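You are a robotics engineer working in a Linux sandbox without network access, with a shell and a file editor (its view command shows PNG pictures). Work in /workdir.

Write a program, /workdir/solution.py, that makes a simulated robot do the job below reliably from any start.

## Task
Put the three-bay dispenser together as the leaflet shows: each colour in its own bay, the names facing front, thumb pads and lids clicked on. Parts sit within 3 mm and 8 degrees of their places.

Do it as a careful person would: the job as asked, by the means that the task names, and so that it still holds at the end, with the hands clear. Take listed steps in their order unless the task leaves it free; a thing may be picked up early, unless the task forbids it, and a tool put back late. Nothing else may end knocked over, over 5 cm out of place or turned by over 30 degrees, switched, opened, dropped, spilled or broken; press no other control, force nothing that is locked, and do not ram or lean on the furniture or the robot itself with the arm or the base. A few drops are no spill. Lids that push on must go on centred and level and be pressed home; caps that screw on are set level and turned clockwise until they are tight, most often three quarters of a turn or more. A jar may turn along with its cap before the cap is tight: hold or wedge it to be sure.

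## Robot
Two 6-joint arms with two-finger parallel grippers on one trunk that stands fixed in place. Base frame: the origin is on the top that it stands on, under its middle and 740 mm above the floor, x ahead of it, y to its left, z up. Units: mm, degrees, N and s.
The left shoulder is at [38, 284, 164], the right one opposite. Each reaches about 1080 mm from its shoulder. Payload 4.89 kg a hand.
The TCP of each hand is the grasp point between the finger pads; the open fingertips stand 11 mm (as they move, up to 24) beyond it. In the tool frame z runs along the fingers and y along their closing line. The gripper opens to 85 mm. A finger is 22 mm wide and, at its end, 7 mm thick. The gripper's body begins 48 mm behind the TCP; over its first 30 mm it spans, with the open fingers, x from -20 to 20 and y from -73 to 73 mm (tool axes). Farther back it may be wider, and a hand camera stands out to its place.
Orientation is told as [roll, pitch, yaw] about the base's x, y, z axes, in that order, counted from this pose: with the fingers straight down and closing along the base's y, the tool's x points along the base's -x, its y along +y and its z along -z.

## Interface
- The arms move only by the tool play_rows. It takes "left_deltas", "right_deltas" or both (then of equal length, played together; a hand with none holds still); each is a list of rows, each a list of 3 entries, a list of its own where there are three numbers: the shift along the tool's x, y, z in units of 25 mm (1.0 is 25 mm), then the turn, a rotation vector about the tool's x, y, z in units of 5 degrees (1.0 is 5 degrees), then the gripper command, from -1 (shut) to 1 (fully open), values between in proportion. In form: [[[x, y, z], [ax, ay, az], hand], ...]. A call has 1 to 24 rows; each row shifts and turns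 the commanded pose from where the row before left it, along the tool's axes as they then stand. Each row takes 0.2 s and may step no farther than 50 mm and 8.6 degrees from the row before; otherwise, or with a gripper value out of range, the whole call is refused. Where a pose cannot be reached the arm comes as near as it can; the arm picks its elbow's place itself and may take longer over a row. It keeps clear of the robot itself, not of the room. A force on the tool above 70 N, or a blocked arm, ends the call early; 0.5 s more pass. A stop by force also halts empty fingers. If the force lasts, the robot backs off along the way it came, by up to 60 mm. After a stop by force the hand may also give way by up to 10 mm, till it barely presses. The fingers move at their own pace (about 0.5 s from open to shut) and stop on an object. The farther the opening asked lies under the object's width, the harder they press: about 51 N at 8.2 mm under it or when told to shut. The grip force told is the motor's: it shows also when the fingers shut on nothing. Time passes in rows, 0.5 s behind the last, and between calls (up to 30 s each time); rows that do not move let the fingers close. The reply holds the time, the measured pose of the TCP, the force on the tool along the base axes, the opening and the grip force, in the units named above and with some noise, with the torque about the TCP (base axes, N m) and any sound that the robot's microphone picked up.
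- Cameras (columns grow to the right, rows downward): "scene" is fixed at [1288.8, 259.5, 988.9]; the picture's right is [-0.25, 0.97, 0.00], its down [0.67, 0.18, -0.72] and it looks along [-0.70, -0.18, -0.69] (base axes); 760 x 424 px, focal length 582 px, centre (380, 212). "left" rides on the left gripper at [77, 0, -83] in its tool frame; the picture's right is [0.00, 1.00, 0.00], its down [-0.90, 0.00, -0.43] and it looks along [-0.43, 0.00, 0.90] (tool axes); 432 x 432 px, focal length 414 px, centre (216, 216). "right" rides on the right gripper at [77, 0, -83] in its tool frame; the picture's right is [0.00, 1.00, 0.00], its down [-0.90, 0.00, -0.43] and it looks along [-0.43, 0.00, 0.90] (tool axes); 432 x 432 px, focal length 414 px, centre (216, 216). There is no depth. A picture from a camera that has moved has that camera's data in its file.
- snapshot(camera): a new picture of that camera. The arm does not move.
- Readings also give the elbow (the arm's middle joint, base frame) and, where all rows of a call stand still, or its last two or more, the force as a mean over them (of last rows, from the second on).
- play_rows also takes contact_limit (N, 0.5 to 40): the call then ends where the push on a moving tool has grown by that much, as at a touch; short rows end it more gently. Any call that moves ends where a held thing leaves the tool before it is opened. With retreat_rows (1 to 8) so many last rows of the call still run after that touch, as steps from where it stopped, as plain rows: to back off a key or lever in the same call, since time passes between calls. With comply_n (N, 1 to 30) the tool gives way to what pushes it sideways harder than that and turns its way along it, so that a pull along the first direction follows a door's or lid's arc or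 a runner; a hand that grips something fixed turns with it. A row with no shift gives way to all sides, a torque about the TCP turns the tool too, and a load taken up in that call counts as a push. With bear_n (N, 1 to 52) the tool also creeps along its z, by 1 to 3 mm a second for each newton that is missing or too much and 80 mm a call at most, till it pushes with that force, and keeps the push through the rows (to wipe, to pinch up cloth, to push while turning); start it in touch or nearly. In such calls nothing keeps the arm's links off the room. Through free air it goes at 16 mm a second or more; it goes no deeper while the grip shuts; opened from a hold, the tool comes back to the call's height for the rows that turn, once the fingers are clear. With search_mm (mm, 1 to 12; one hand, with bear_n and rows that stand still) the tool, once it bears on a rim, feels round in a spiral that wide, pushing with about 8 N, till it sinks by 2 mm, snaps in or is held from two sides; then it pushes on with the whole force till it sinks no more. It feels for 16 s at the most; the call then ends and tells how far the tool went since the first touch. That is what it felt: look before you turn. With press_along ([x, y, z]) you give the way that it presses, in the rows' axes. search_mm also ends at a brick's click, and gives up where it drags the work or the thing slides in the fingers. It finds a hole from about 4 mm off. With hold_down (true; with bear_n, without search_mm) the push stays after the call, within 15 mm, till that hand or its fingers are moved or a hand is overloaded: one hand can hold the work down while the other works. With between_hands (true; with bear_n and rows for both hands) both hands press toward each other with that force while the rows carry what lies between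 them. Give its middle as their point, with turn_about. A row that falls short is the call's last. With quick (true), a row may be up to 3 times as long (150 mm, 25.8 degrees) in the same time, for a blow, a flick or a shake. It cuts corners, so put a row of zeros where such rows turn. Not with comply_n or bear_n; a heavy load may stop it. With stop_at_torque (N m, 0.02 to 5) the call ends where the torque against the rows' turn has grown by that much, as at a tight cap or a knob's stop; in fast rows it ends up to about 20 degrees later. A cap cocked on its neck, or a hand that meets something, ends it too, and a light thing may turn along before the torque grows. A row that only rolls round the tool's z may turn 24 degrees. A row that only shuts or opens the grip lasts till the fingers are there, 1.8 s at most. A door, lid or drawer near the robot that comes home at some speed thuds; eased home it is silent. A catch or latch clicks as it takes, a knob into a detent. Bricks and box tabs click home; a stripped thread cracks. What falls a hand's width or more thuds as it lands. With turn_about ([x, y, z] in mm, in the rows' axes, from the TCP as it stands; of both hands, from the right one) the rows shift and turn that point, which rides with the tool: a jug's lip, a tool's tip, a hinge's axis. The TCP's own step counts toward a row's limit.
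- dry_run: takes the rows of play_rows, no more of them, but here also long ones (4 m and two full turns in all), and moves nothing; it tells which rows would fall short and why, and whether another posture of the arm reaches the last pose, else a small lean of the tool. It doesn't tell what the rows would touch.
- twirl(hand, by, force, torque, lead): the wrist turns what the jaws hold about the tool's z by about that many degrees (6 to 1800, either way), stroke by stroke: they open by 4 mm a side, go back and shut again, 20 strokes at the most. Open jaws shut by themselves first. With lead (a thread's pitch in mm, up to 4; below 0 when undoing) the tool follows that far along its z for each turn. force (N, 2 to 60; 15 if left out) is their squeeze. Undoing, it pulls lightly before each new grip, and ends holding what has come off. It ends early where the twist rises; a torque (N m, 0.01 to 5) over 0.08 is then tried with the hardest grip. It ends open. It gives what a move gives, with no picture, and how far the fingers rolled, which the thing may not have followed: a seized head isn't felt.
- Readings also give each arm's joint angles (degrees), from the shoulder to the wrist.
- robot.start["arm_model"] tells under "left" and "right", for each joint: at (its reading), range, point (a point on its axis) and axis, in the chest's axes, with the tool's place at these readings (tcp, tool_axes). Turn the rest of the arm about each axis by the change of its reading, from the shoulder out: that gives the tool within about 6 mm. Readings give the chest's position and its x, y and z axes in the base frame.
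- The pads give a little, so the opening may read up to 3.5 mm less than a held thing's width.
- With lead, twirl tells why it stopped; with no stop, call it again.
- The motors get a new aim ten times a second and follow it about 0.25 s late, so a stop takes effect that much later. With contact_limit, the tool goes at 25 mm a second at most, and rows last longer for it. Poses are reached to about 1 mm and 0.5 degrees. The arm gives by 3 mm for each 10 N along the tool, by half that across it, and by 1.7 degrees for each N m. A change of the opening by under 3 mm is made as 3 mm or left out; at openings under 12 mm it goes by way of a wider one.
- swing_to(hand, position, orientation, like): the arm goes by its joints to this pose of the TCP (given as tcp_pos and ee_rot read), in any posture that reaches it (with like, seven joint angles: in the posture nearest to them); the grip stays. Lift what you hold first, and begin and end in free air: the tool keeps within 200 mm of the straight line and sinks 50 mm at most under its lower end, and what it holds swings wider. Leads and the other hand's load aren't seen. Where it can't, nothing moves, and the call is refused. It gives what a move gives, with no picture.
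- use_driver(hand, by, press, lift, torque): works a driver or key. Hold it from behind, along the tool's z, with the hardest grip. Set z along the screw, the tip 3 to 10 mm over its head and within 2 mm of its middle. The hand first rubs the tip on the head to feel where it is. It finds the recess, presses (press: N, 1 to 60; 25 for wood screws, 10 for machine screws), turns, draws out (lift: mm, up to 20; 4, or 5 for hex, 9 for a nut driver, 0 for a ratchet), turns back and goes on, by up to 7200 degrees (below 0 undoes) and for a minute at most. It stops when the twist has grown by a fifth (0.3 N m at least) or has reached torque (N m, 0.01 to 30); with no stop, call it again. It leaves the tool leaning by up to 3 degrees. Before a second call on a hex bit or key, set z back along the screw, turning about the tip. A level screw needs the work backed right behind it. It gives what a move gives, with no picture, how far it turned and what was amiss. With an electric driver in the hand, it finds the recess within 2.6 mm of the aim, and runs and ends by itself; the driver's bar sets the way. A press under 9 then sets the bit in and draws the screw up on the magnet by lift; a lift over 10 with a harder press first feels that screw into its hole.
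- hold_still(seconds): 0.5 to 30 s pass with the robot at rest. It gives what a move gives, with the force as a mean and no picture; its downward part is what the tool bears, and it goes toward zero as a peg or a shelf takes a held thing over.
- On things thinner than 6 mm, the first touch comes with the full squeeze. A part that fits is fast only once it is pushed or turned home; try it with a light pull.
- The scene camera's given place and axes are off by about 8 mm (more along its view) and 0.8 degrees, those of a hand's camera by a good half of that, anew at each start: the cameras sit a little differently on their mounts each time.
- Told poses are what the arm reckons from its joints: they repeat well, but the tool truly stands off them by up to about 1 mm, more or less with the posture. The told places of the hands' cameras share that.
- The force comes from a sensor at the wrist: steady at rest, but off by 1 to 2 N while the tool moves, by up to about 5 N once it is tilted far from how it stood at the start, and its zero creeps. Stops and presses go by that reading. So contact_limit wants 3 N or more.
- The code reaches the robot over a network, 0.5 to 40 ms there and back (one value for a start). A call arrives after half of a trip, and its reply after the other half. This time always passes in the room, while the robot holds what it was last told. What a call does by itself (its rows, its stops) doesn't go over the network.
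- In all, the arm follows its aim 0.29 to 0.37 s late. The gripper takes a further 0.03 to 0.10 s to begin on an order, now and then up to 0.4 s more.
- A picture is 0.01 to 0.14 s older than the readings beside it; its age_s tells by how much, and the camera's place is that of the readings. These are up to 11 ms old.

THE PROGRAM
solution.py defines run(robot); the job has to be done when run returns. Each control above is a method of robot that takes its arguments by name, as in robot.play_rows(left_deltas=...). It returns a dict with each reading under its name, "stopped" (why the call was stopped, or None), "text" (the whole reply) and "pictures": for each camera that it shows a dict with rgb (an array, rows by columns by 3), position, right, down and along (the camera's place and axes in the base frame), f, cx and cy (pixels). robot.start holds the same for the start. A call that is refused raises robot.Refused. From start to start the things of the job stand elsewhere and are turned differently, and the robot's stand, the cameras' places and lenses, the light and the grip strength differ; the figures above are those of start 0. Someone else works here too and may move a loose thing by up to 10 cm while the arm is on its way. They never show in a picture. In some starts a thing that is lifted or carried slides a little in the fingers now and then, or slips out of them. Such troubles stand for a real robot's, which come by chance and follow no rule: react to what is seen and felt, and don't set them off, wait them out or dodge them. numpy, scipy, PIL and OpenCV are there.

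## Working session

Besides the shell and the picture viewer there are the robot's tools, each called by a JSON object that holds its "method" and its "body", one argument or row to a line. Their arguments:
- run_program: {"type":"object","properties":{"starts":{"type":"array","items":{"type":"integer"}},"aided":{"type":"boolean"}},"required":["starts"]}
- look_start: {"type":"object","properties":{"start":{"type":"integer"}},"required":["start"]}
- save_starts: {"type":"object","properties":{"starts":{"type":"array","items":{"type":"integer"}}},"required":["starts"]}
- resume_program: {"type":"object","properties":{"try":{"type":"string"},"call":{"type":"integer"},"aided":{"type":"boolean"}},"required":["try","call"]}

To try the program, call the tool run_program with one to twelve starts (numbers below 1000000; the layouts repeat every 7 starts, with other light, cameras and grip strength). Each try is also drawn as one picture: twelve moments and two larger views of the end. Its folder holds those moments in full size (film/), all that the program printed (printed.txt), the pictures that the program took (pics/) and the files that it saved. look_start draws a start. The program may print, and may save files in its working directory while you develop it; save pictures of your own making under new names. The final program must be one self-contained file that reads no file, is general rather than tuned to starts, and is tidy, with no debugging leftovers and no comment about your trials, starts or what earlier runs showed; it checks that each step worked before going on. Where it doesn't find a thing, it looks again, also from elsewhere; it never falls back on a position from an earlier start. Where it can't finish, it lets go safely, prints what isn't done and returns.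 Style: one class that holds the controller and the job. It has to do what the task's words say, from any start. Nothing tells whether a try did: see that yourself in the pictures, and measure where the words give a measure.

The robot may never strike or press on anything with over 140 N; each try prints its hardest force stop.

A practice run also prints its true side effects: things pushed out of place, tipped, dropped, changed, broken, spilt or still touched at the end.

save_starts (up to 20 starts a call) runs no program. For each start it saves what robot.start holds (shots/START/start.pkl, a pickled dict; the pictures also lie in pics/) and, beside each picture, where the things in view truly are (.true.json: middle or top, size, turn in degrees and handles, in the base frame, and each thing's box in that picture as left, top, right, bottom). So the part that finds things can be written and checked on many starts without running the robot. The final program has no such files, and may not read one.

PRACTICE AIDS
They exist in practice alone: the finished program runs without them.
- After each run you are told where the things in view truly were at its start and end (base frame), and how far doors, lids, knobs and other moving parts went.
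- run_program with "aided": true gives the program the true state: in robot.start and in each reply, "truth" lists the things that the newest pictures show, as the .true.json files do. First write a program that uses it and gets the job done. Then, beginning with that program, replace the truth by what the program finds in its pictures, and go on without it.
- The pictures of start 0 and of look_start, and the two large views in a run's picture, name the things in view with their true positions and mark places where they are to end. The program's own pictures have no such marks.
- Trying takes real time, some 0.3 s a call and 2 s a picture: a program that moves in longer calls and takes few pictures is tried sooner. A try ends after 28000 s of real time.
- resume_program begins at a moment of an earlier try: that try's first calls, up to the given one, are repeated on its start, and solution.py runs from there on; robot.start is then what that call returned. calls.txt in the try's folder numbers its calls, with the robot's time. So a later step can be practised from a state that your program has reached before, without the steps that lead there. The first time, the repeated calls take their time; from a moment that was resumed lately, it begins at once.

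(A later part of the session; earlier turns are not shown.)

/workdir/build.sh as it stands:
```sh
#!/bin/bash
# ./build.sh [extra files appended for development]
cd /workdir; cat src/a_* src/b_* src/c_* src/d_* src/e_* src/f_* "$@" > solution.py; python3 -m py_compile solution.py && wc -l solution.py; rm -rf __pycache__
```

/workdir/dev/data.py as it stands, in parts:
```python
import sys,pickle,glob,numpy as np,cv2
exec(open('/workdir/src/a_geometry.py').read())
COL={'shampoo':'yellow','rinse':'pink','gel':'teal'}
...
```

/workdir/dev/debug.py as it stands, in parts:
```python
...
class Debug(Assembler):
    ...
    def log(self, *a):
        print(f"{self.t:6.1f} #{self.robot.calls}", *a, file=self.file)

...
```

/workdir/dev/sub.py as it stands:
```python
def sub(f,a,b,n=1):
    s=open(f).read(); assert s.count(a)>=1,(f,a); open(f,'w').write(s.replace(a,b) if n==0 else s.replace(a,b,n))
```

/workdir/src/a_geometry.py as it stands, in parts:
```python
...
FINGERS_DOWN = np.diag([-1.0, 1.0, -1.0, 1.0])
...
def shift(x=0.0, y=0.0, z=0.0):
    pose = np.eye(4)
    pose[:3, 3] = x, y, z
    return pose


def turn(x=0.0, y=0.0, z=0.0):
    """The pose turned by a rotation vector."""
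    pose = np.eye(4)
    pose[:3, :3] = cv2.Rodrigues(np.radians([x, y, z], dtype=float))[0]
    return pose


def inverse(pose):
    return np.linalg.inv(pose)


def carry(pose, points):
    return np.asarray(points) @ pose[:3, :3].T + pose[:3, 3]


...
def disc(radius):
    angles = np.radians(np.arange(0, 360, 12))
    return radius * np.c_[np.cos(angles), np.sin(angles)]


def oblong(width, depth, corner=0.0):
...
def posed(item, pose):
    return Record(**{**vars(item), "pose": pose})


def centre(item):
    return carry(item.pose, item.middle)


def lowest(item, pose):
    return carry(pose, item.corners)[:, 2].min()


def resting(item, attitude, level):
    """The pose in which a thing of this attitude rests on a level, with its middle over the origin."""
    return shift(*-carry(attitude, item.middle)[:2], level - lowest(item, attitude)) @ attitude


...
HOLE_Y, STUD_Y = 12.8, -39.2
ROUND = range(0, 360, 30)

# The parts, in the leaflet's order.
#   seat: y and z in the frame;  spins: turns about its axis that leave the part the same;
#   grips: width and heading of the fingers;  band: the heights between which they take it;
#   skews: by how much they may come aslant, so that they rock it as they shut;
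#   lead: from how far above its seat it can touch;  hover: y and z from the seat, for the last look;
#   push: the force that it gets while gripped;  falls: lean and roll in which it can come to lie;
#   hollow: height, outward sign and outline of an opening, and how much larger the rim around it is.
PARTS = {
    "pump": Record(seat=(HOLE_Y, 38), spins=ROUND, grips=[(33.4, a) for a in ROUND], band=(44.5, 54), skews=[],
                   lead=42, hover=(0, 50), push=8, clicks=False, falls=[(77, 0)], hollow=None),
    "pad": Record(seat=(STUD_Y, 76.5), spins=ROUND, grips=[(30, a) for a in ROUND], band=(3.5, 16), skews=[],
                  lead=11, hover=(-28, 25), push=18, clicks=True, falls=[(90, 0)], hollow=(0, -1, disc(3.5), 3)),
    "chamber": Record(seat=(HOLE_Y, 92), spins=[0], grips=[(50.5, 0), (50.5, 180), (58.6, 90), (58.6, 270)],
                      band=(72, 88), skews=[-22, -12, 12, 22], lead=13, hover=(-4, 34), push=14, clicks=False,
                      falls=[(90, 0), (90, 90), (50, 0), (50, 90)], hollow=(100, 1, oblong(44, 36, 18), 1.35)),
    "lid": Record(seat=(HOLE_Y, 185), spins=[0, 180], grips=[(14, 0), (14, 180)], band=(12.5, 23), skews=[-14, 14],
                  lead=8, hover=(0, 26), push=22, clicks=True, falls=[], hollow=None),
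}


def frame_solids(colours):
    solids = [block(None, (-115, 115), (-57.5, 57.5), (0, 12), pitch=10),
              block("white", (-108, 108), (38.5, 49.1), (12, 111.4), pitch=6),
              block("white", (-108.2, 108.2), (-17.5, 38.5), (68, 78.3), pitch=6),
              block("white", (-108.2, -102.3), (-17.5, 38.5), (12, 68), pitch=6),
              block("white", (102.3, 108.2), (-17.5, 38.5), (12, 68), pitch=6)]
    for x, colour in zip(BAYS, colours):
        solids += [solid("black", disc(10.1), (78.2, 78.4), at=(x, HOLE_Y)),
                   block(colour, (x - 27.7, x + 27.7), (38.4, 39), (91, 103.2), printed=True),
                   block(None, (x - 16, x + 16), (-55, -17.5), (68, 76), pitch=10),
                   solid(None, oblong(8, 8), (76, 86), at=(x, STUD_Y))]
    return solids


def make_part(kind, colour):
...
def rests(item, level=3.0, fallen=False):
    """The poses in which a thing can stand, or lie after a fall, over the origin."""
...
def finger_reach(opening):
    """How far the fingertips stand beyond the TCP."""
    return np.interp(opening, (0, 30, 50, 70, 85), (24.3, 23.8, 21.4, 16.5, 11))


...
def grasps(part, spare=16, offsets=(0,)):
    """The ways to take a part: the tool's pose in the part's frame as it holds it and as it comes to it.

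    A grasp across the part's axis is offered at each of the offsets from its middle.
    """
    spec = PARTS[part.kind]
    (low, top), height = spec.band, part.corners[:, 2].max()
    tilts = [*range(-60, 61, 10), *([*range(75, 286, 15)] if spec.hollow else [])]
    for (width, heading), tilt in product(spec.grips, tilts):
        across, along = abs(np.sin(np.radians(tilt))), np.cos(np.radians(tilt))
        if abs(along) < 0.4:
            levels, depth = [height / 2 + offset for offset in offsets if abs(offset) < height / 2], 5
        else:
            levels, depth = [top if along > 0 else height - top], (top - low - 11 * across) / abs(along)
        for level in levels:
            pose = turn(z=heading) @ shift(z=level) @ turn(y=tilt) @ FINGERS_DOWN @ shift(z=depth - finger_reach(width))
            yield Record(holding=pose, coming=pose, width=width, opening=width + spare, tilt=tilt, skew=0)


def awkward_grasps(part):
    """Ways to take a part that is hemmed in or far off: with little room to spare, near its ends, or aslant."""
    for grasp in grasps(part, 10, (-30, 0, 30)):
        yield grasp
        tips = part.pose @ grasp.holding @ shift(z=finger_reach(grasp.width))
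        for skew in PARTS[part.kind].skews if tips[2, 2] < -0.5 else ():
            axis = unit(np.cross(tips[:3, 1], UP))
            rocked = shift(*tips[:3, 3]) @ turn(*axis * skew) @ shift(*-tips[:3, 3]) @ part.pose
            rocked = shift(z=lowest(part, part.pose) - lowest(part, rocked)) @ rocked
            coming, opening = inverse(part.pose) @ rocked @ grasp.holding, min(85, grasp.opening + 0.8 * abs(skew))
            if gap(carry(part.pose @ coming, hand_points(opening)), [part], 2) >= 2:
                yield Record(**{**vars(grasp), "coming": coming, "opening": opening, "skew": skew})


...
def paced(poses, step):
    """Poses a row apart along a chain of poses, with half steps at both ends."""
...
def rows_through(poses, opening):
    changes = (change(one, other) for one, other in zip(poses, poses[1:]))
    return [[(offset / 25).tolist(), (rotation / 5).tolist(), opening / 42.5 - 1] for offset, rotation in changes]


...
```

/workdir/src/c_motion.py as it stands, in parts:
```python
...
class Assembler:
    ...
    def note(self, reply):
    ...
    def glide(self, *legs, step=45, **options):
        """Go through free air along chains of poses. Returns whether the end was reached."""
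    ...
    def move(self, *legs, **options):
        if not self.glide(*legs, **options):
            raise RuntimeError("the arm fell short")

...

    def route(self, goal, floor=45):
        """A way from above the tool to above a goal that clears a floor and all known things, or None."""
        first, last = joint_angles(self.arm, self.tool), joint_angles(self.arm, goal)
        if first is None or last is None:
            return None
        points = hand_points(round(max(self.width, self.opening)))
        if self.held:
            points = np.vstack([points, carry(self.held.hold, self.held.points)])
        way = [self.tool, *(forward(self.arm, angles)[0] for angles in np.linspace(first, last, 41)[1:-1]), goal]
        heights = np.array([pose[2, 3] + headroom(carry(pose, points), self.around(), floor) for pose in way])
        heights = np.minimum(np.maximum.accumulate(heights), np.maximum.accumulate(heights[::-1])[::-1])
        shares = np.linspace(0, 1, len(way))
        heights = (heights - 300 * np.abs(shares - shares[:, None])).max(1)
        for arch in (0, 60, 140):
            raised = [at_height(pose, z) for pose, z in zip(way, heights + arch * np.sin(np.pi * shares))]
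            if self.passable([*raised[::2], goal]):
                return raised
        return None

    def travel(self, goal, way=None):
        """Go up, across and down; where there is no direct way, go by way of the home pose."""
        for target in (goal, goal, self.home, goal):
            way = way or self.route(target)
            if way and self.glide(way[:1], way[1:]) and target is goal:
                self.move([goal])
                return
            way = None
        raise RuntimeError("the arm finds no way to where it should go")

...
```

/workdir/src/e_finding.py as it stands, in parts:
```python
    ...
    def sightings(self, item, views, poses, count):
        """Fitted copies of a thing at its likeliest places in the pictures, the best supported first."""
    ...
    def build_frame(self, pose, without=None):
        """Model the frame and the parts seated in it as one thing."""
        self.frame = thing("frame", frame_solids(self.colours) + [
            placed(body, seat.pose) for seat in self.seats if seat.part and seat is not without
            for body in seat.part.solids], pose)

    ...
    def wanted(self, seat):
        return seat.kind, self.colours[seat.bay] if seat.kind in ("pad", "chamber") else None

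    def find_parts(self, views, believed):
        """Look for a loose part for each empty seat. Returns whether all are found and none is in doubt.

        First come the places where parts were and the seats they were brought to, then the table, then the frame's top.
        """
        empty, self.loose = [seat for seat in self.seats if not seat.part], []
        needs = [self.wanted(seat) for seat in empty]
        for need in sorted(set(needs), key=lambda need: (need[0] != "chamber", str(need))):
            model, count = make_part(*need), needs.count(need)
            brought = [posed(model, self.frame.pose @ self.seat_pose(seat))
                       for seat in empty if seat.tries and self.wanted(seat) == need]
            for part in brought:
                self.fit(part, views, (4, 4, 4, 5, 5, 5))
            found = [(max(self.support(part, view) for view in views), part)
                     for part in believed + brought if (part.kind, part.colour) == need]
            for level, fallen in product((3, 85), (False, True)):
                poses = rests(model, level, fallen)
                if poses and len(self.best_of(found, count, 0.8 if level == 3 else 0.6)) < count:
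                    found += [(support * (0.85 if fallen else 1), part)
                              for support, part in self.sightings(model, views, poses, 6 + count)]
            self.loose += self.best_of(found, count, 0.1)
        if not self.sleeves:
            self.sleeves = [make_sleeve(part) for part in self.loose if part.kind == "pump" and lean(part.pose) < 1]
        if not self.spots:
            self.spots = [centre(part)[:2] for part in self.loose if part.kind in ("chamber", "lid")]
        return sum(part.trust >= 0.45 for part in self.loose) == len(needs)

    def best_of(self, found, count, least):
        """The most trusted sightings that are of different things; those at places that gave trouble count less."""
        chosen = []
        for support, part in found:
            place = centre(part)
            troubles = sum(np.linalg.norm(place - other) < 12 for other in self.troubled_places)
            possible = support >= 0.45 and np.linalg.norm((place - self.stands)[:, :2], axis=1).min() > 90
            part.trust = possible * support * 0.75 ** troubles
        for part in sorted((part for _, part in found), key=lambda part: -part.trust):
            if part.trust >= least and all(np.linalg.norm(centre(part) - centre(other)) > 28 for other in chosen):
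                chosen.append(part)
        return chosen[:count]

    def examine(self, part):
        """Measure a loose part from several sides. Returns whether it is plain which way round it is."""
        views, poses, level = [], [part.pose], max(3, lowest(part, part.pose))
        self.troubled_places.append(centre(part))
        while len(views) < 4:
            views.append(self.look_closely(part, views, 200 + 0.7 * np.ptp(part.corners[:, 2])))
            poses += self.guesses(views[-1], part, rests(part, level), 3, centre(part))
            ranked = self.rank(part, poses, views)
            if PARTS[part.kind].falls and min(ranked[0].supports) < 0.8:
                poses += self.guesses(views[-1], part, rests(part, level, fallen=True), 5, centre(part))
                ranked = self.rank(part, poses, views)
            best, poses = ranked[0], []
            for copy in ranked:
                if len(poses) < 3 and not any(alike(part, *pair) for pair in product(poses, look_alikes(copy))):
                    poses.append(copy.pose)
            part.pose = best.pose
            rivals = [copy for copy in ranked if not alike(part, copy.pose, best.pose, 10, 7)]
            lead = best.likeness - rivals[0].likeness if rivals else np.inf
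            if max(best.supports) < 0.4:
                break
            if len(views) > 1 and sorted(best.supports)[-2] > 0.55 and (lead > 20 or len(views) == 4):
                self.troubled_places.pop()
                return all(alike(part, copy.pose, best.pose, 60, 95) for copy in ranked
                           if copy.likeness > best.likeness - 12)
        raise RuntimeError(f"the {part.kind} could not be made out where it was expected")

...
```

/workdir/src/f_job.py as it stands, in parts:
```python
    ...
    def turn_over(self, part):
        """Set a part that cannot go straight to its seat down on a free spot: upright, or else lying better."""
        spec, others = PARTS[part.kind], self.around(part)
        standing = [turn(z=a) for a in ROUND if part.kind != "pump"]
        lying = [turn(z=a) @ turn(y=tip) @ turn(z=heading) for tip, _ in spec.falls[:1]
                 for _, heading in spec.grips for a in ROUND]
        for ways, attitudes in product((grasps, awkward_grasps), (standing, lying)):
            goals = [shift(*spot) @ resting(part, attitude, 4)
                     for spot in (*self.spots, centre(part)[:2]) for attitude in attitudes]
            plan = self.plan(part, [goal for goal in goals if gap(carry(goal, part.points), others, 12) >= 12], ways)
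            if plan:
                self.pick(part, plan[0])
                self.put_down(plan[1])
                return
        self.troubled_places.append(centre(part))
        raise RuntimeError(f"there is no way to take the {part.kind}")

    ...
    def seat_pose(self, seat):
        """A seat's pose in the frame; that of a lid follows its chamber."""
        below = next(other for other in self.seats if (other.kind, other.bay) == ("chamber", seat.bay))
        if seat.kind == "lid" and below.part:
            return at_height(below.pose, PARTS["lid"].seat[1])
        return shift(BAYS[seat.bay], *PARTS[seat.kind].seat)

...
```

View /tmp/m.png

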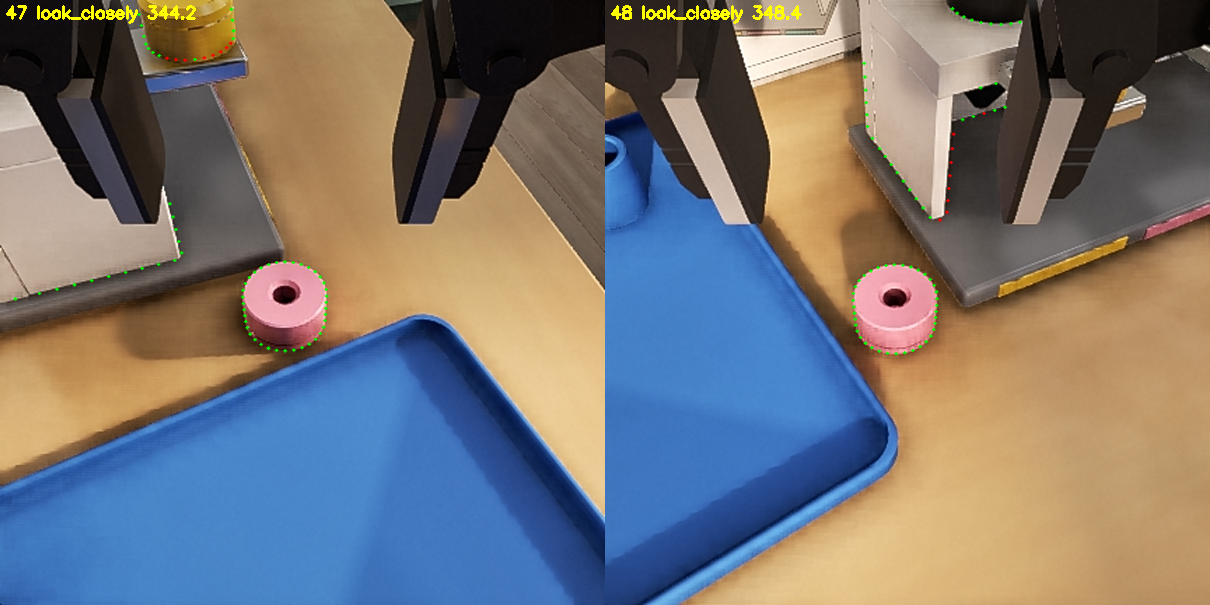

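```bash
cd /workdir && cp -r src /tmp/src_016 && cat > /tmp/p1.py <<'EOF'
exec(open('dev/sub.py').read())
A='src/a_geometry.py'
s=open(A).read()
i=s.index("# The parts, in the leaflet's order."); j=s.index("def frame_solids")
s=s[:i]+'''# The parts, in the leaflet's order.
#   seat: y and z in the frame;  spins: turns about its axis that leave the part the same;
#   lead: from how far above its seat it can touch;  hover: y and z from the seat, for the last look;
#   push: the force that it gets while gripped;  clicks: whether it has to be clicked on;
#   above: the fingers' widths and headings, and the heights from and to which they cover it, coming from its top;
#   below: the same, coming from its side or its foot;  skews: how far aslant they may come, to rock it as they shut;
#   falls: lean and roll in which it can come to lie;  halts: leans at which it is set down while it is turned over;
#   hollow: height, outward sign and outline of an opening, and how much larger the rim around it is.
PAD_GRIPS = [(30, heading) for heading in ROUND]
CHAMBER_GRIPS = [(50.5, 0), (50.5, 180), (58.6, 90), (58.6, 270)]
PARTS = {
    "pump": Record(seat=(HOLE_Y, 38), spins=ROUND, lead=42, hover=(0, 50), push=8, clicks=False,
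                   above=([(33.4, heading) for heading in ROUND], 54, 44.5), below=([], 0, 0), skews=[],
                   falls=[(77, 0)], halts=[77], hollow=None),
    "pad": Record(seat=(STUD_Y, 76.5), spins=ROUND, lead=11, hover=(-28, 25), push=18, clicks=True,
                  above=(PAD_GRIPS, 16, 3.5), below=(PAD_GRIPS, 1, 13.5), skews=[],
                  falls=[(90, 0)], halts=[90], hollow=(0, -1, disc(3.5), 3)),
    "chamber": Record(seat=(HOLE_Y, 92), spins=[0], lead=13, hover=(-4, 34), push=14, clicks=False,
                      above=(CHAMBER_GRIPS, 88, 72), below=(CHAMBER_GRIPS, 12, 28), skews=[-22, -12, 12, 22],
                      falls=[(90, 0), (90, 90), (50, 0), (50, 90)], halts=[90],
                      hollow=(100, 1, oblong(44, 36, 18), 1.35)),
    "lid": Record(seat=(HOLE_Y, 185), spins=[0, 180], lead=8, hover=(0, 26), push=22, clicks=True,
                  above=([(14, 0), (14, 180)], 23, 12.5), below=([(50, 0), (50, 180), (58, 90), (58, 270)], 6, 20),
                  skews=[-14, 14], falls=[(143, 90), (135, 0), (180, 0)], halts=[30, 45, 60], hollow=None),
}


'''+s[j:]
i=s.index("    spec = PARTS[part.kind]\n    (low, top), height"); j=s.index("def awkward_grasps")
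s=s[:i]+'''    spec, height = PARTS[part.kind], part.corners[:, 2].max()
    for (grips, first, last), tilts in ((spec.above, range(-60, 61, 10)), (spec.below, range(75, 286, 15))):
        for (width, heading), tilt in product(grips, tilts):
            across, along = abs(np.sin(np.radians(tilt))), abs(np.cos(np.radians(tilt)))
            if along < 0.4:
                levels, depth = [height / 2 + offset for offset in offsets if abs(offset) < height / 2], 5
            else:
                levels, depth = [first], (abs(last - first) - 11 * across) / along
            for level in levels:
                tips = turn(z=heading) @ shift(z=level) @ turn(y=tilt) @ FINGERS_DOWN @ shift(z=depth)
                pose = tips @ shift(z=-finger_reach(width))
                yield Record(holding=pose, coming=pose, width=width, opening=width + spare, tilt=tilt, skew=0)


'''+s[j:]
open(A,'w').write(s)

C='src/c_motion.py'
sub(C,'''    def route(self, goal, floor=45):
        """A way from above the tool to above a goal that clears a floor and all known things, or None."""
''','''    def route(self, goal, floor=45):
        """A way from above the tool to above a goal that clears a floor and all known things, or None.

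        A part is carried just over the trays' rims, as far as nothing is in the way.
        """
''')
sub(C,'''            points = np.vstack([points, carry(self.held.hold, self.held.points)])
''','''            points, floor = np.vstack([points, carry(self.held.hold, self.held.points)]), 12
''')
sub(C,"self.glide(way[:1], way[1:]) and target is goal:\n                self.move([goal])","self.glide(way[:1], way[1:], step=step) and target is goal:\n                self.move([goal], step=step)")
sub(C,'''        for target in (goal, goal, self.home, goal):
''','''        step = 25 if self.held else 45
        for target in (goal, goal, self.home, goal):
''')

E='src/e_finding.py'
sub(E,'''self.spots = [centre(part)[:2] for part in self.loose if part.kind in ("chamber", "lid")]''','''self.spots = [posed(part, part.pose) for part in self.loose if part.kind != "pump"]''')
sub(E,'''            possible = support >= 0.45 and np.linalg.norm((place - self.stands)[:, :2], axis=1).min() > 90
            part.trust = possible * support * 0.75 ** troubles
''','''            over_frame = (np.abs(carry(inverse(self.frame.pose), place)[:2]) < (125, 65)).all()
            resting_on_something = over_frame or lowest(part, part.pose) < 40
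            off_robot = np.linalg.norm((place - self.stands)[:, :2], axis=1).min() > 90
            part.trust = (support >= 0.45 and resting_on_something and off_robot) * support * 0.75 ** troubles
''')
sub(E,"if PARTS[part.kind].falls and min(ranked[0].supports) < 0.8:","if min(ranked[0].supports) < 0.8:")
sub(E,'''                poses = rests(model, level, fallen)
                if poses and len(self.best_of(found, count, 0.8 if level == 3 else 0.6)) < count:
                    found += [(support * (0.85 if fallen else 1), part)
                              for support, part in self.sightings(model, views, poses, 6 + count)]
''','''                if len(self.best_of(found, count, 0.8 if level == 3 else 0.6)) < count:
                    found += [(support * (0.85 if fallen else 1), part) for support, part in
                              self.sightings(model, views, rests(model, level, fallen), 6 + count)]
''')
F='src/f_job.py'
sub(F,'''        lying = [turn(z=a) @ turn(y=tip) @ turn(z=heading) for tip, _ in spec.falls[:1]
                 for _, heading in spec.grips for a in ROUND]
        for ways, attitudes in product((grasps, awkward_grasps), (standing, lying)):
            goals = [shift(*spot) @ resting(part, attitude, 4)
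                     for spot in (*self.spots, centre(part)[:2]) for attitude in attitudes]
''','''        rolls = {heading for _, heading in spec.above[0] + spec.below[0]}
        lying = [turn(z=a) @ turn(y=tip) @ turn(z=roll) for a, tip, roll in product(ROUND, spec.halts, rolls)]
        spots = [centre(former)[:2] for former in self.spots if former.kind != "pad" or part.kind in ("pump", "pad")]
        for ways, attitudes in product((grasps, awkward_grasps), (standing, lying)):
            goals = [shift(*spot) @ resting(part, attitude, 4)
                     for spot in (*spots, centre(part)[:2]) for attitude in attitudes]
''')
EOF
python3 /tmp/p1.py && ./build.sh dev/debug.py && grep -n "\.grips\|\.band" solution.py
```

```text
1505 solution.py
```

```bash
cd /workdir && cat > dev/drop.py <<'EOF'


KINDS = {"pump": 1, "pad": 2, "chamber": 0, "lid": 2}
MOST_SETBACKS = 20
SEED = 1
Plain = Debug


class Debug(Plain):
    def __init__(self, robot):
        super().__init__(robot)
        self.rng = np.random.default_rng(int(np.asarray(robot.start["pictures"]["scene"]["rgb"], np.int64).sum()) + SEED)
        self.count = {}
        self.drops = {k: set(self.rng.choice(3 + n - 1, n, replace=False)) for k, n in KINDS.items() if n}

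    def fill(self, seat):
        below = [s for s in self.seats if seat.kind == "lid" and (s.kind, s.bay) == ("chamber", seat.bay) and hasattr(s, "skipped")]
        if seat.tries > 5 or below:
            print("SKIP", seat.kind, seat.bay)
            self.log("SKIP", seat.kind, seat.bay)
            seat.part, seat.pose, seat.skipped = make_part(*self.wanted(seat)), self.seat_pose(seat), True
            self.build_frame(self.frame.pose)
            return
        super().fill(seat)

    def inspect(self):
        if not any(hasattr(s, "skipped") for s in self.seats):
            super().inspect()

    def insert(self, goal):
        part = self.held
        n = self.count[part.kind] = self.count.get(part.kind, -1) + 1
        if n not in self.drops.get(part.kind, ()):
            return super().insert(goal)
        way = self.route(self.frame.pose @ shift(0, *PARTS[part.kind].hover) @ goal @ inverse(part.hold))
        poses = [self.tool, *paced([self.tool, way[0]], 25), *paced(way, 25)]
        k = int(self.rng.integers(2, max(3, len(poses) - 2)))
        rows = rows_through(poses[:k + 4], 0)
        for row in rows[k:]:
            row[2] = (part.width + 14) / 42.5 - 1
        self.opening, self.held = part.width + 14, None
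        if len(rows) > 24:
            self.robot.play_rows(right_deltas=rows[:-24])
        self.note(self.robot.play_rows(right_deltas=rows[-24:]))
        self.robot.hold_still(seconds=2)
        self.log("DROP", part.kind, k, len(poses), (poses[k] @ part.hold)[:3, 3], "in frame", (inverse(self.frame.pose) @ poses[k] @ part.hold)[:3, 3])
        raise RuntimeError(f"DROP {part.kind} z{(poses[k] @ part.hold)[2, 3]:.0f}")
EOF
./build.sh dev/debug.py dev/drop.py
```

```text
1552 solution.py
```

{"method": "run_program", "body": {
  "starts": [0,1,2,3,4,5,6,7],
  "aided": true
}}

```text
start 0: the program ran to its end; ended at 1023 s after 956 calls; force stops 0; side effects: none; picture: runs/017_start0/film.png
truly, at the start (base frame, mm): dispenser frame middle [324.0, 20.0, 56.0], turned 55.0 degrees; dispenser pump middle [76.0, -207.0, 37.0], turned 48.0 degrees; shampoo chamber middle [601.0, 297.0, 54.0], turned 45.0 degrees; dispenser pump middle [119.0, -159.0, 37.0], turned 48.0 degrees; rinse chamber middle [474.0, 170.0, 54.0], turned 45.0 degrees; dispenser pump middle [163.0, -111.0, 37.0], turned 48.0 degrees; gel chamber middle [537.0, 233.0, 54.0], turned 45.0 degrees; chamber lid middle [544.0, 99.0, 17.0], turned 45.0 degrees; yellow thumb pad middle [197.0, -230.0, 13.0], turned 48.0 degrees; chamber lid middle [608.0, 163.0, 17.0], turned 45.0 degrees; pink thumb pad middle [241.0, -181.0, 13.0], turned 48.0 degrees; chamber lid middle [672.0, 226.0, 17.0], turned 45.0 degrees; teal thumb pad middle [153.0, -278.0, 13.0], turned 48.0 degrees; dispenser tray middle [573.0, 198.0, 6.0], turned 45.0 degrees; dispenser leaflet middle [189.0, 244.0, 133.0], turned 56.0 degrees
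truly, at the end (base frame, mm): dispenser frame middle [324.0, 20.0, 56.0], turned 55.0 degrees; shampoo chamber middle [274.0, -30.0, 142.0], turned 55.0 degrees; rinse chamber middle [314.0, 27.0, 142.0], turned 55.0 degrees; gel chamber middle [354.0, 84.0, 142.0], turned 55.0 degrees; chamber lid middle [274.0, -30.0, 198.0], turned 54.0 degrees; yellow thumb pad middle [316.0, -60.0, 85.0], turned -98.0 degrees; chamber lid middle [354.0, 84.0, 198.0], turned 55.0 degrees; pink thumb pad middle [356.0, -2.0, 85.0], turned -57.0 degrees; chamber lid middle [314.0, 27.0, 198.0], turned 54.0 degrees; teal thumb pad middle [396.0, 55.0, 85.0], turned 132.0 degrees
[94] Looking again: DROP pump z107.
[253] Looking again: DROP pad z42.
[297] Looking again: DROP pad z100.
[404] Looking again: the pad slipped out of the fingers.
[452] Looking again: the pad slipped out of the fingers.
[867] Looking again: DROP lid z80.
[904] Looking again: DROP lid z138.
The dispenser is put together.
t 1023.4 calls 956 pics 141 cpu 110

start 1: the program ran to its end; ended at 1252 s after 981 calls; force stops 0; side effects: dp pad rinse on the floor; picture: runs/017_start1/film.png
truly, at the start (base frame, mm): dispenser frame middle [333.0, -14.0, 56.0], turned 36.0 degrees; dispenser pump middle [65.0, -211.0, 37.0], turned 51.0 degrees; shampoo chamber middle [601.0, 297.0, 54.0], turned 45.0 degrees; dispenser pump middle [106.0, -161.0, 37.0], turned 51.0 degrees; rinse chamber middle [474.0, 170.0, 54.0], turned 45.0 degrees; dispenser pump middle [147.0, -110.0, 37.0], turned 51.0 degrees; gel chamber middle [537.0, 233.0, 54.0], turned 45.0 degrees; chamber lid middle [544.0, 99.0, 17.0], turned 45.0 degrees; yellow thumb pad middle [188.0, -227.0, 13.0], turned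 51.0 degrees; chamber lid middle [608.0, 163.0, 17.0], turned 45.0 degrees; pink thumb pad middle [229.0, -176.0, 13.0], turned 51.0 degrees; chamber lid middle [672.0, 226.0, 17.0], turned 45.0 degrees; teal thumb pad middle [146.0, -277.0, 13.0], turned 51.0 degrees; dispenser tray middle [573.0, 198.0, 6.0], turned 45.0 degrees; dispenser leaflet middle [207.0, 257.0, 133.0], turned 44.0 degrees
truly, at the end (base frame, mm): dispenser frame middle [333.0, -14.0, 56.0], turned 36.0 degrees; dispenser pump middle [132.0, -267.0, 40.0], turned 86.0 degrees; shampoo chamber middle [601.0, 297.0, 54.0], turned 45.0 degrees; dispenser pump middle [177.0, -130.0, 31.0], turned 43.0 degrees; rinse chamber middle [474.0, 170.0, 54.0], turned 45.0 degrees; dispenser pump middle [270.0, -45.0, 71.0], turned 29.0 degrees; gel chamber middle [537.0, 233.0, 54.0], turned 45.0 degrees; chamber lid middle [544.0, 99.0, 17.0], turned 45.0 degrees; yellow thumb pad middle [300.0, -87.0, 85.0], turned 116.0 degrees; chamber lid middle [608.0, 163.0, 17.0], turned 45.0 degrees; pink thumb pad middle [205.0, -438.0, -725.0], turned -155.0 degrees; chamber lid middle [672.0, 226.0, 17.0], turned 45.0 degrees; teal thumb pad middle [238.0, -223.0, 19.0], turned 72.0 degrees
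[144] Looking again: DROP pump z57.
[177] Looking again: there is no way to take the pump.
[211] Looking again: there is no way to take the pump.
[256] Looking again: the pump could not be made out where it was expected.
[309] Looking again: the pump could not be made out where it was expected.
[361] Looking again: the pump could not be made out where it was expected.
[423] Looking again: there is no way to take the pump.
[502] Looking again: there is no way to take the pump.
[554] Looking again: the pump could not be made out where it was expected.
[617] Looking again: the pump could not be made out where it was expected.
SKIP pump 1
SKIP pump 2
[750] Looking again: DROP pad z102.
[799] Looking again: the frame is no longer where it was.
[835] Looking again: the pad could not be made out where it was expected.
[887] Looking again: DROP pad z57.
[914] Looking again: the pad could not be made out where it was expected.
[981] Looking again: the frame is no longer where it was.
[1036] Looking again: the pad could not be made out where it was expected.
[1106] Looking again: the frame is no longer where it was.
[1161] Looking again: the pad could not be made out where it was expected.
[1230] Looking again: the frame is no longer where it was.
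Not done: the pad of bay 2, the pad of bay 3, the chamber of bay 1, the chamber of bay 2, the chamber of bay 3, the lid of bay 1, the lid of bay 2, the lid of bay 3
t 1251.9 calls 981 pics 198 cpu 309

start 2: the program ran to its end; ended at 990 s after 799 calls; force stops 0; side effects: none; picture: runs/017_start2/film.png
truly, at the start (base frame, mm): dispenser frame middle [337.0, 8.0, 56.0], turned 24.0 degrees; dispenser pump middle [57.0, -184.0, 37.0], turned 37.0 degrees; shampoo chamber middle [608.0, 287.0, 54.0], turned 46.0 degrees; dispenser pump middle [109.0, -145.0, 37.0], turned 37.0 degrees; rinse chamber middle [481.0, 159.0, 54.0], turned 46.0 degrees; dispenser pump middle [161.0, -106.0, 37.0], turned 37.0 degrees; gel chamber middle [544.0, 223.0, 54.0], turned 46.0 degrees; chamber lid middle [553.0, 89.0, 17.0], turned 46.0 degrees; yellow thumb pad middle [173.0, -229.0, 13.0], turned 37.0 degrees; chamber lid middle [616.0, 153.0, 17.0], turned 46.0 degrees; pink thumb pad middle [224.0, -190.0, 13.0], turned 37.0 degrees; chamber lid middle [679.0, 217.0, 17.0], turned 46.0 degrees; teal thumb pad middle [121.0, -268.0, 13.0], turned 37.0 degrees; dispenser leaflet middle [177.0, 245.0, 133.0], turned 38.0 degrees; dispenser tray middle [580.0, 188.0, 6.0], turned 46.0 degrees
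truly, at the end (base frame, mm): dispenser frame middle [337.0, 8.0, 56.0], turned 24.0 degrees; shampoo chamber middle [268.0, -9.0, 142.0], turned 25.0 degrees; rinse chamber middle [332.0, 19.0, 142.0], turned 25.0 degrees; gel chamber middle [396.0, 49.0, 142.0], turned 25.0 degrees; chamber lid middle [333.0, 19.0, 198.0], turned 25.0 degrees; yellow thumb pad middle [290.0, -57.0, 85.0], turned 57.0 degrees; chamber lid middle [396.0, 49.0, 198.0], turned 25.0 degrees; pink thumb pad middle [354.0, -28.0, 85.0], turned 91.0 degrees; chamber lid middle [268.0, -9.0, 198.0], turned 25.0 degrees; teal thumb pad middle [418.0, 1.0, 85.0], turned 86.0 degrees
[210] Looking again: DROP pump z64.
[306] Looking again: the pad is no longer where it was.
[416] Looking again: DROP pad z23.
[542] Looking again: DROP pad z22.
[793] Looking again: DROP lid z98.
[921] Looking again: DROP lid z220.
The dispenser is put together.
t 990.0 calls 799 pics 126 cpu 196

start 3: the program ran to its end; ended at 1552 s after 1205 calls; force stops 0; side effects: none; picture: runs/017_start3/film.png
truly, at the start (base frame, mm): dispenser frame middle [371.0, 73.0, 56.0], turned 49.0 degrees; dispenser pump middle [107.0, -164.0, 37.0], turned 56.0 degrees; shampoo chamber middle [591.0, 382.0, 54.0], turned 44.0 degrees; dispenser pump middle [144.0, -111.0, 37.0], turned 56.0 degrees; rinse chamber middle [461.0, 258.0, 54.0], turned 44.0 degrees; dispenser pump middle [180.0, -57.0, 37.0], turned 56.0 degrees; gel chamber middle [526.0, 320.0, 54.0], turned 44.0 degrees; chamber lid middle [531.0, 186.0, 17.0], turned 44.0 degrees; yellow thumb pad middle [231.0, -170.0, 13.0], turned 56.0 degrees; chamber lid middle [596.0, 248.0, 17.0], turned 44.0 degrees; pink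 thumb pad middle [267.0, -116.0, 13.0], turned 56.0 degrees; chamber lid middle [661.0, 310.0, 17.0], turned 44.0 degrees; teal thumb pad middle [194.0, -223.0, 13.0], turned 56.0 degrees; dispenser tray middle [561.0, 284.0, 6.0], turned 44.0 degrees; dispenser leaflet middle [201.0, 248.0, 133.0], turned 56.0 degrees
truly, at the end (base frame, mm): dispenser frame middle [371.0, 72.0, 56.0], turned 48.0 degrees; shampoo chamber middle [315.0, 28.0, 142.0], turned 49.0 degrees; rinse chamber middle [361.0, 81.0, 142.0], turned 49.0 degrees; gel chamber middle [407.0, 133.0, 142.0], turned 48.0 degrees; chamber lid middle [315.0, 28.0, 198.0], turned 49.0 degrees; yellow thumb pad middle [354.0, -6.0, 85.0], turned 71.0 degrees; chamber lid middle [546.0, 473.0, 14.0], turned 64.0 degrees; pink thumb pad middle [400.0, 46.0, 85.0], turned 77.0 degrees; chamber lid middle [361.0, 81.0, 198.0], turned 49.0 degrees; teal thumb pad middle [417.0, 20.0, 14.0], turned 178.0 degrees
[214] Looking again: DROP pump z56.
[238] Looking again: the pump could not be made out where it was expected.
[360] Looking again: DROP pad z95.
[514] Looking again: DROP pad z109.
[695] Looking again: the pad is no longer where it was.
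[741] Looking again: the pad is no longer where it was.
[811] Looking again: there is no way to take the pad.
[861] Looking again: the pad is no longer where it was.
SKIP pad 2
[1097] Looking again: DROP lid z191.
[1157] Looking again: the lid is no longer where it was.
[1188] Looking again: the lid could not be made out where it was expected.
[1316] Looking again: DROP lid z216.
[1430] Looking again: there is no way to take the lid.
[1479] Looking again: the lid could not be made out where it was expected.
[1494] Looking again: there is no place from which to look at the lid.
SKIP lid 2
The dispenser is put together.
t 1551.8 calls 1205 pics 196 cpu 338

start 4: the program ran to its end; ended at 1890 s after 1661 calls; force stops 0; side effects: none; picture: runs/017_start4/film.png
truly, at the start (base frame, mm): dispenser frame middle [311.0, 72.0, 56.0], turned 44.0 degrees; dispenser pump middle [65.0, -128.0, 37.0], turned 45.0 degrees; shampoo chamber middle [616.0, 356.0, 54.0], turned 45.0 degrees; dispenser pump middle [111.0, -82.0, 37.0], turned 45.0 degrees; rinse chamber middle [489.0, 227.0, 54.0], turned 45.0 degrees; dispenser pump middle [157.0, -37.0, 37.0], turned 45.0 degrees; gel chamber middle [552.0, 291.0, 54.0], turned 45.0 degrees; chamber lid middle [560.0, 157.0, 17.0], turned 45.0 degrees; yellow thumb pad middle [185.0, -157.0, 13.0], turned 45.0 degrees; chamber lid middle [624.0, 221.0, 17.0], turned 45.0 degrees; pink thumb pad middle [231.0, -111.0, 13.0], turned 45.0 degrees; chamber lid middle [687.0, 285.0, 17.0], turned 45.0 degrees; teal thumb pad middle [138.0, -203.0, 13.0], turned 45.0 degrees; dispenser leaflet middle [240.0, 300.0, 133.0], turned 56.0 degrees; dispenser tray middle [588.0, 256.0, 6.0], turned 45.0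 degrees
truly, at the end (base frame, mm): dispenser frame middle [311.0, 73.0, 56.0], turned 44.0 degrees; shampoo chamber middle [251.0, 33.0, 142.0], turned 44.0 degrees; dispenser pump middle [274.0, -69.0, 20.0], turned -180.0 degrees; rinse chamber middle [301.0, 82.0, 142.0], turned 44.0 degrees; gel chamber middle [553.0, 293.0, 54.0], turned 45.0 degrees; chamber lid middle [553.0, 157.0, 17.0], turned 48.0 degrees; yellow thumb pad middle [288.0, -4.0, 85.0], turned -31.0 degrees; chamber lid middle [624.0, 221.0, 17.0], turned 45.0 degrees; pink thumb pad middle [338.0, 45.0, 85.0], turned -2.0 degrees; chamber lid middle [687.0, 285.0, 17.0], turned 45.0 degrees; teal thumb pad middle [304.0, -43.0, 9.0], turned 73.0 degrees
[134] Looking again: DROP pump z133.
[177] Looking again: there is no way to take the pump.
[218] Looking again: there is no way to take the pump.
[256] Looking again: the pump could not be made out where it was expected.
[310] Looking again: there is no way to take the pump.
[347] Looking again: the pump could not be made out where it was expected.
[431] Looking again: there is no place from which to look at the pump.
[455] Looking again: the pump could not be made out where it was expected.
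SKIP pump 2
[556] Looking again: the hand met something.
[596] Looking again: DROP pad z95.
[687] Looking again: the hand met something.
[719] Looking again: the hand met something.
[747] Looking again: the hand met something.
[779] Looking again: the hand met something.
SKIP pad 2
[1050] Looking again: the chamber would not go into its seat.
[1249] Looking again: the chamber would not go into its seat.
[1436] Looking again: the chamber would not go into its seat.
[1630] Looking again: the chamber would not go into its seat.
[1823] Looking again: the chamber would not go into its seat.
SKIP chamber 2
[1885] Looking again: DROP lid z79.
Not done: the lid of bay 1, the lid of bay 2, the lid of bay 3
t 1889.8 calls 1661 pics 227 cpu 204

start 5: the program ran to its end; ended at 1697 s after 1437 calls; force stops 0; side effects: none; picture: runs/017_start5/film.png
truly, at the start (base frame, mm): dispenser frame middle [350.0, 49.0, 56.0], turned 57.0 degrees; dispenser pump middle [70.0, -138.0, 37.0], turned 45.0 degrees; shampoo chamber middle [601.0, 368.0, 54.0], turned 45.0 degrees; dispenser pump middle [116.0, -92.0, 37.0], turned 45.0 degrees; rinse chamber middle [474.0, 240.0, 54.0], turned 45.0 degrees; dispenser pump middle [162.0, -46.0, 37.0], turned 45.0 degrees; gel chamber middle [537.0, 304.0, 54.0], turned 45.0 degrees; chamber lid middle [544.0, 170.0, 17.0], turned 45.0 degrees; yellow thumb pad middle [190.0, -166.0, 13.0], turned 45.0 degrees; chamber lid middle [608.0, 233.0, 17.0], turned 45.0 degrees; pink thumb pad middle [236.0, -120.0, 13.0], turned 45.0 degrees; chamber lid middle [672.0, 297.0, 17.0], turned 45.0 degrees; teal thumb pad middle [144.0, -212.0, 13.0], turned 45.0 degrees; dispenser leaflet middle [146.0, 238.0,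 133.0], turned 53.0 degrees; dispenser tray middle [573.0, 269.0, 6.0], turned 45.0 degrees
truly, at the end (base frame, mm): dispenser frame middle [350.0, 49.0, 56.0], turned 58.0 degrees; dispenser pump middle [72.0, -138.0, 37.0], turned 45.0 degrees; shampoo chamber middle [300.0, -3.0, 142.0], turned 58.0 degrees; rinse chamber middle [474.0, 241.0, 54.0], turned 46.0 degrees; gel chamber middle [537.0, 304.0, 54.0], turned 45.0 degrees; chamber lid middle [544.0, 170.0, 17.0], turned 45.0 degrees; yellow thumb pad middle [345.0, -32.0, 85.0], turned -23.0 degrees; chamber lid middle [608.0, 233.0, 17.0], turned 45.0 degrees; pink thumb pad middle [383.0, 28.0, 85.0], turned 12.0 degrees; chamber lid middle [672.0, 297.0, 17.0], turned 45.0 degrees; teal thumb pad middle [251.0, -90.0, 16.0], turned 23.0 degrees
[134] Looking again: DROP pump z135.
[178] Looking again: there is no way to take the pump.
[226] Looking again: there is no way to take the pump.
[278] Looking again: there is no way to take the pump.
[315] Looking again: there is no way to take the pump.
[365] Looking again: the pump could not be made out where it was expected.
[429] Looking again: the pump could not be made out where it was expected.
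[478] Looking again: there is no way to take the pump.
[521] Looking again: the pump could not be made out where it was expected.
[580] Looking again: the pump could not be made out where it was expected.
SKIP pump 1
SKIP pump 2
[648] Looking again: DROP pad z22.
[702] Looking again: the pad does not seem to sit in its seat.
[748] Looking again: DROP pad z76.
[876] Looking again: the frame is no longer where it was.
[949] Looking again: the frame is no longer where it was.
[1019] Looking again: the frame is no longer where it was.
[1078] Looking again: the frame is no longer where it was.
SKIP pad 2
[1307] Looking again: the chamber would not go into its seat.
[1488] Looking again: the chamber would not go into its seat.
[1676] Looking again: the chamber would not go into its seat.
Not done: the chamber of bay 2, the chamber of bay 3, the lid of bay 1, the lid of bay 2, the lid of bay 3
t 1696.6 calls 1437 pics 227 cpu 257

start 6: the program ran to its end; ended at 2281 s after 1914 calls; force stops 0; side effects: none; picture: runs/017_start6/film.png
truly, at the start (base frame, mm): dispenser frame middle [343.0, -14.0, 56.0], turned 45.0 degrees; dispenser pump middle [62.0, -175.0, 37.0], turned 37.0 degrees; shampoo chamber middle [601.0, 297.0, 54.0], turned 45.0 degrees; dispenser pump middle [114.0, -136.0, 37.0], turned 37.0 degrees; rinse chamber middle [474.0, 170.0, 54.0], turned 45.0 degrees; dispenser pump middle [166.0, -96.0, 37.0], turned 37.0 degrees; gel chamber middle [537.0, 233.0, 54.0], turned 45.0 degrees; chamber lid middle [544.0, 99.0, 17.0], turned 45.0 degrees; yellow thumb pad middle [177.0, -219.0, 13.0], turned 37.0 degrees; chamber lid middle [608.0, 163.0, 17.0], turned 45.0 degrees; pink thumb pad middle [229.0, -180.0, 13.0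], turned 37.0 degrees; chamber lid middle [672.0, 226.0, 17.0], turned 45.0 degrees; teal thumb pad middle [125.0, -258.0, 13.0], turned 37.0 degrees; dispenser tray middle [573.0, 198.0, 6.0], turned 45.0 degrees; dispenser leaflet middle [181.0, 237.0, 133.0], turned 51.0 degrees
truly, at the end (base frame, mm): dispenser frame middle [344.0, -14.0, 56.0], turned 45.0 degrees; shampoo chamber middle [600.0, 297.0, 54.0], turned 45.0 degrees; rinse chamber middle [335.0, -5.0, 142.0], turned 46.0 degrees; dispenser pump middle [285.0, -55.0, 71.0], turned -12.0 degrees; gel chamber middle [384.0, 45.0, 142.0], turned 46.0 degrees; chamber lid middle [335.0, -5.0, 198.0], turned 46.0 degrees; yellow thumb pad middle [322.0, -92.0, 85.0], turned -24.0 degrees; chamber lid middle [504.0, 122.0, 17.0], turned 43.0 degrees; pink thumb pad middle [372.0, -42.0, 85.0], turned -67.0 degrees; chamber lid middle [384.0, 45.0, 198.0], turned 46.0 degrees; teal thumb pad middle [307.0, -74.0, 94.0], turned 39.0 degrees
[157] Looking again: DROP pump z88.
[330] Looking again: DROP pad z33.
[420] Looking again: the pad is no longer where it was.
[542] Looking again: DROP pad z124.
[569] Looking again: there is no way to take the pad.
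[608] Looking again: there is no way to take the pad.
[630] Looking again: the pad could not be made out where it was expected.
SKIP pad 2
[818] Looking again: the chamber would not go into its seat.
[1143] Looking again: the chamber would not go into its seat.
[1383] Looking again: the chamber would not go into its seat.
[1613] Looking again: the chamber would not go into its seat.
[1856] Looking again: the chamber would not go into its seat.
SKIP chamber 0
SKIP lid 0
[1963] Looking again: DROP lid z216.
[2005] Looking again: the frame is no longer where it was.
[2066] Looking again: the frame is no longer where it was.
[2134] Looking again: DROP lid z145.
The dispenser is put together.
t 2281.0 calls 1914 pics 243 cpu 366

start 7: the program ran to its end; ended at 1841 s after 1665 calls; force stops 0; side effects: none; picture: runs/017_start7/film.png
truly, at the start (base frame, mm): dispenser frame middle [324.0, 20.0, 56.0], turned 55.0 degrees; dispenser pump middle [76.0, -207.0, 37.0], turned 48.0 degrees; shampoo chamber middle [601.0, 297.0, 54.0], turned 45.0 degrees; dispenser pump middle [119.0, -159.0, 37.0], turned 48.0 degrees; rinse chamber middle [474.0, 170.0, 54.0], turned 45.0 degrees; dispenser pump middle [163.0, -111.0, 37.0], turned 48.0 degrees; gel chamber middle [537.0, 233.0, 54.0], turned 45.0 degrees; chamber lid middle [544.0, 99.0, 17.0], turned 45.0 degrees; yellow thumb pad middle [197.0, -230.0, 13.0], turned 48.0 degrees; chamber lid middle [608.0, 163.0, 17.0], turned 45.0 degrees; pink thumb pad middle [241.0, -181.0, 13.0], turned 48.0 degrees; chamber lid middle [672.0, 226.0, 17.0], turned 45.0 degrees; teal thumb pad middle [153.0, -278.0, 13.0], turned 48.0 degrees; dispenser tray middle [573.0, 198.0, 6.0], turned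 45.0 degrees; dispenser leaflet middle [189.0, 244.0, 133.0], turned 56.0 degrees
truly, at the end (base frame, mm): dispenser frame middle [320.0, 26.0, 56.0], turned 58.0 degrees; shampoo chamber middle [271.0, -27.0, 142.0], turned 58.0 degrees; rinse chamber middle [309.0, 32.0, 142.0], turned 58.0 degrees; gel chamber middle [537.0, 233.0, 54.0], turned 45.0 degrees; chamber lid middle [271.0, -27.0, 198.0], turned -122.0 degrees; yellow thumb pad middle [316.0, -55.0, 85.0], turned -15.0 degrees; chamber lid middle [309.0, 32.0, 198.0], turned 58.0 degrees; pink thumb pad middle [353.0, 5.0, 85.0], turned -14.0 degrees; chamber lid middle [672.0, 226.0, 17.0], turned 45.0 degrees; teal thumb pad middle [390.0, 64.0, 85.0], turned 133.0 degrees
[170] Looking again: DROP pump z102.
[200] Looking again: there is no way to take the pump.
[233] Looking again: there is no way to take the pump.
[283] Looking again: the pump could not be made out where it was expected.
[328] Looking again: the pump could not be made out where it was expected.
SKIP pump 2
[449] Looking again: DROP pad z22.
[490] Looking again: DROP pad z22.
[859] Looking again: the chamber would not go into its seat.
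[1028] Looking again: the chamber would not go into its seat.
[1212] Looking again: the chamber would not go into its seat.
[1386] Looking again: the chamber would not go into its seat.
[1572] Looking again: the chamber would not go into its seat.
SKIP chamber 2
[1634] Looking again: DROP lid z84.
[1678] Looking again: DROP lid z204.
SKIP lid 2
The dispenser is put together.
t 1840.6 calls 1665 pics 222 cpu 195
```

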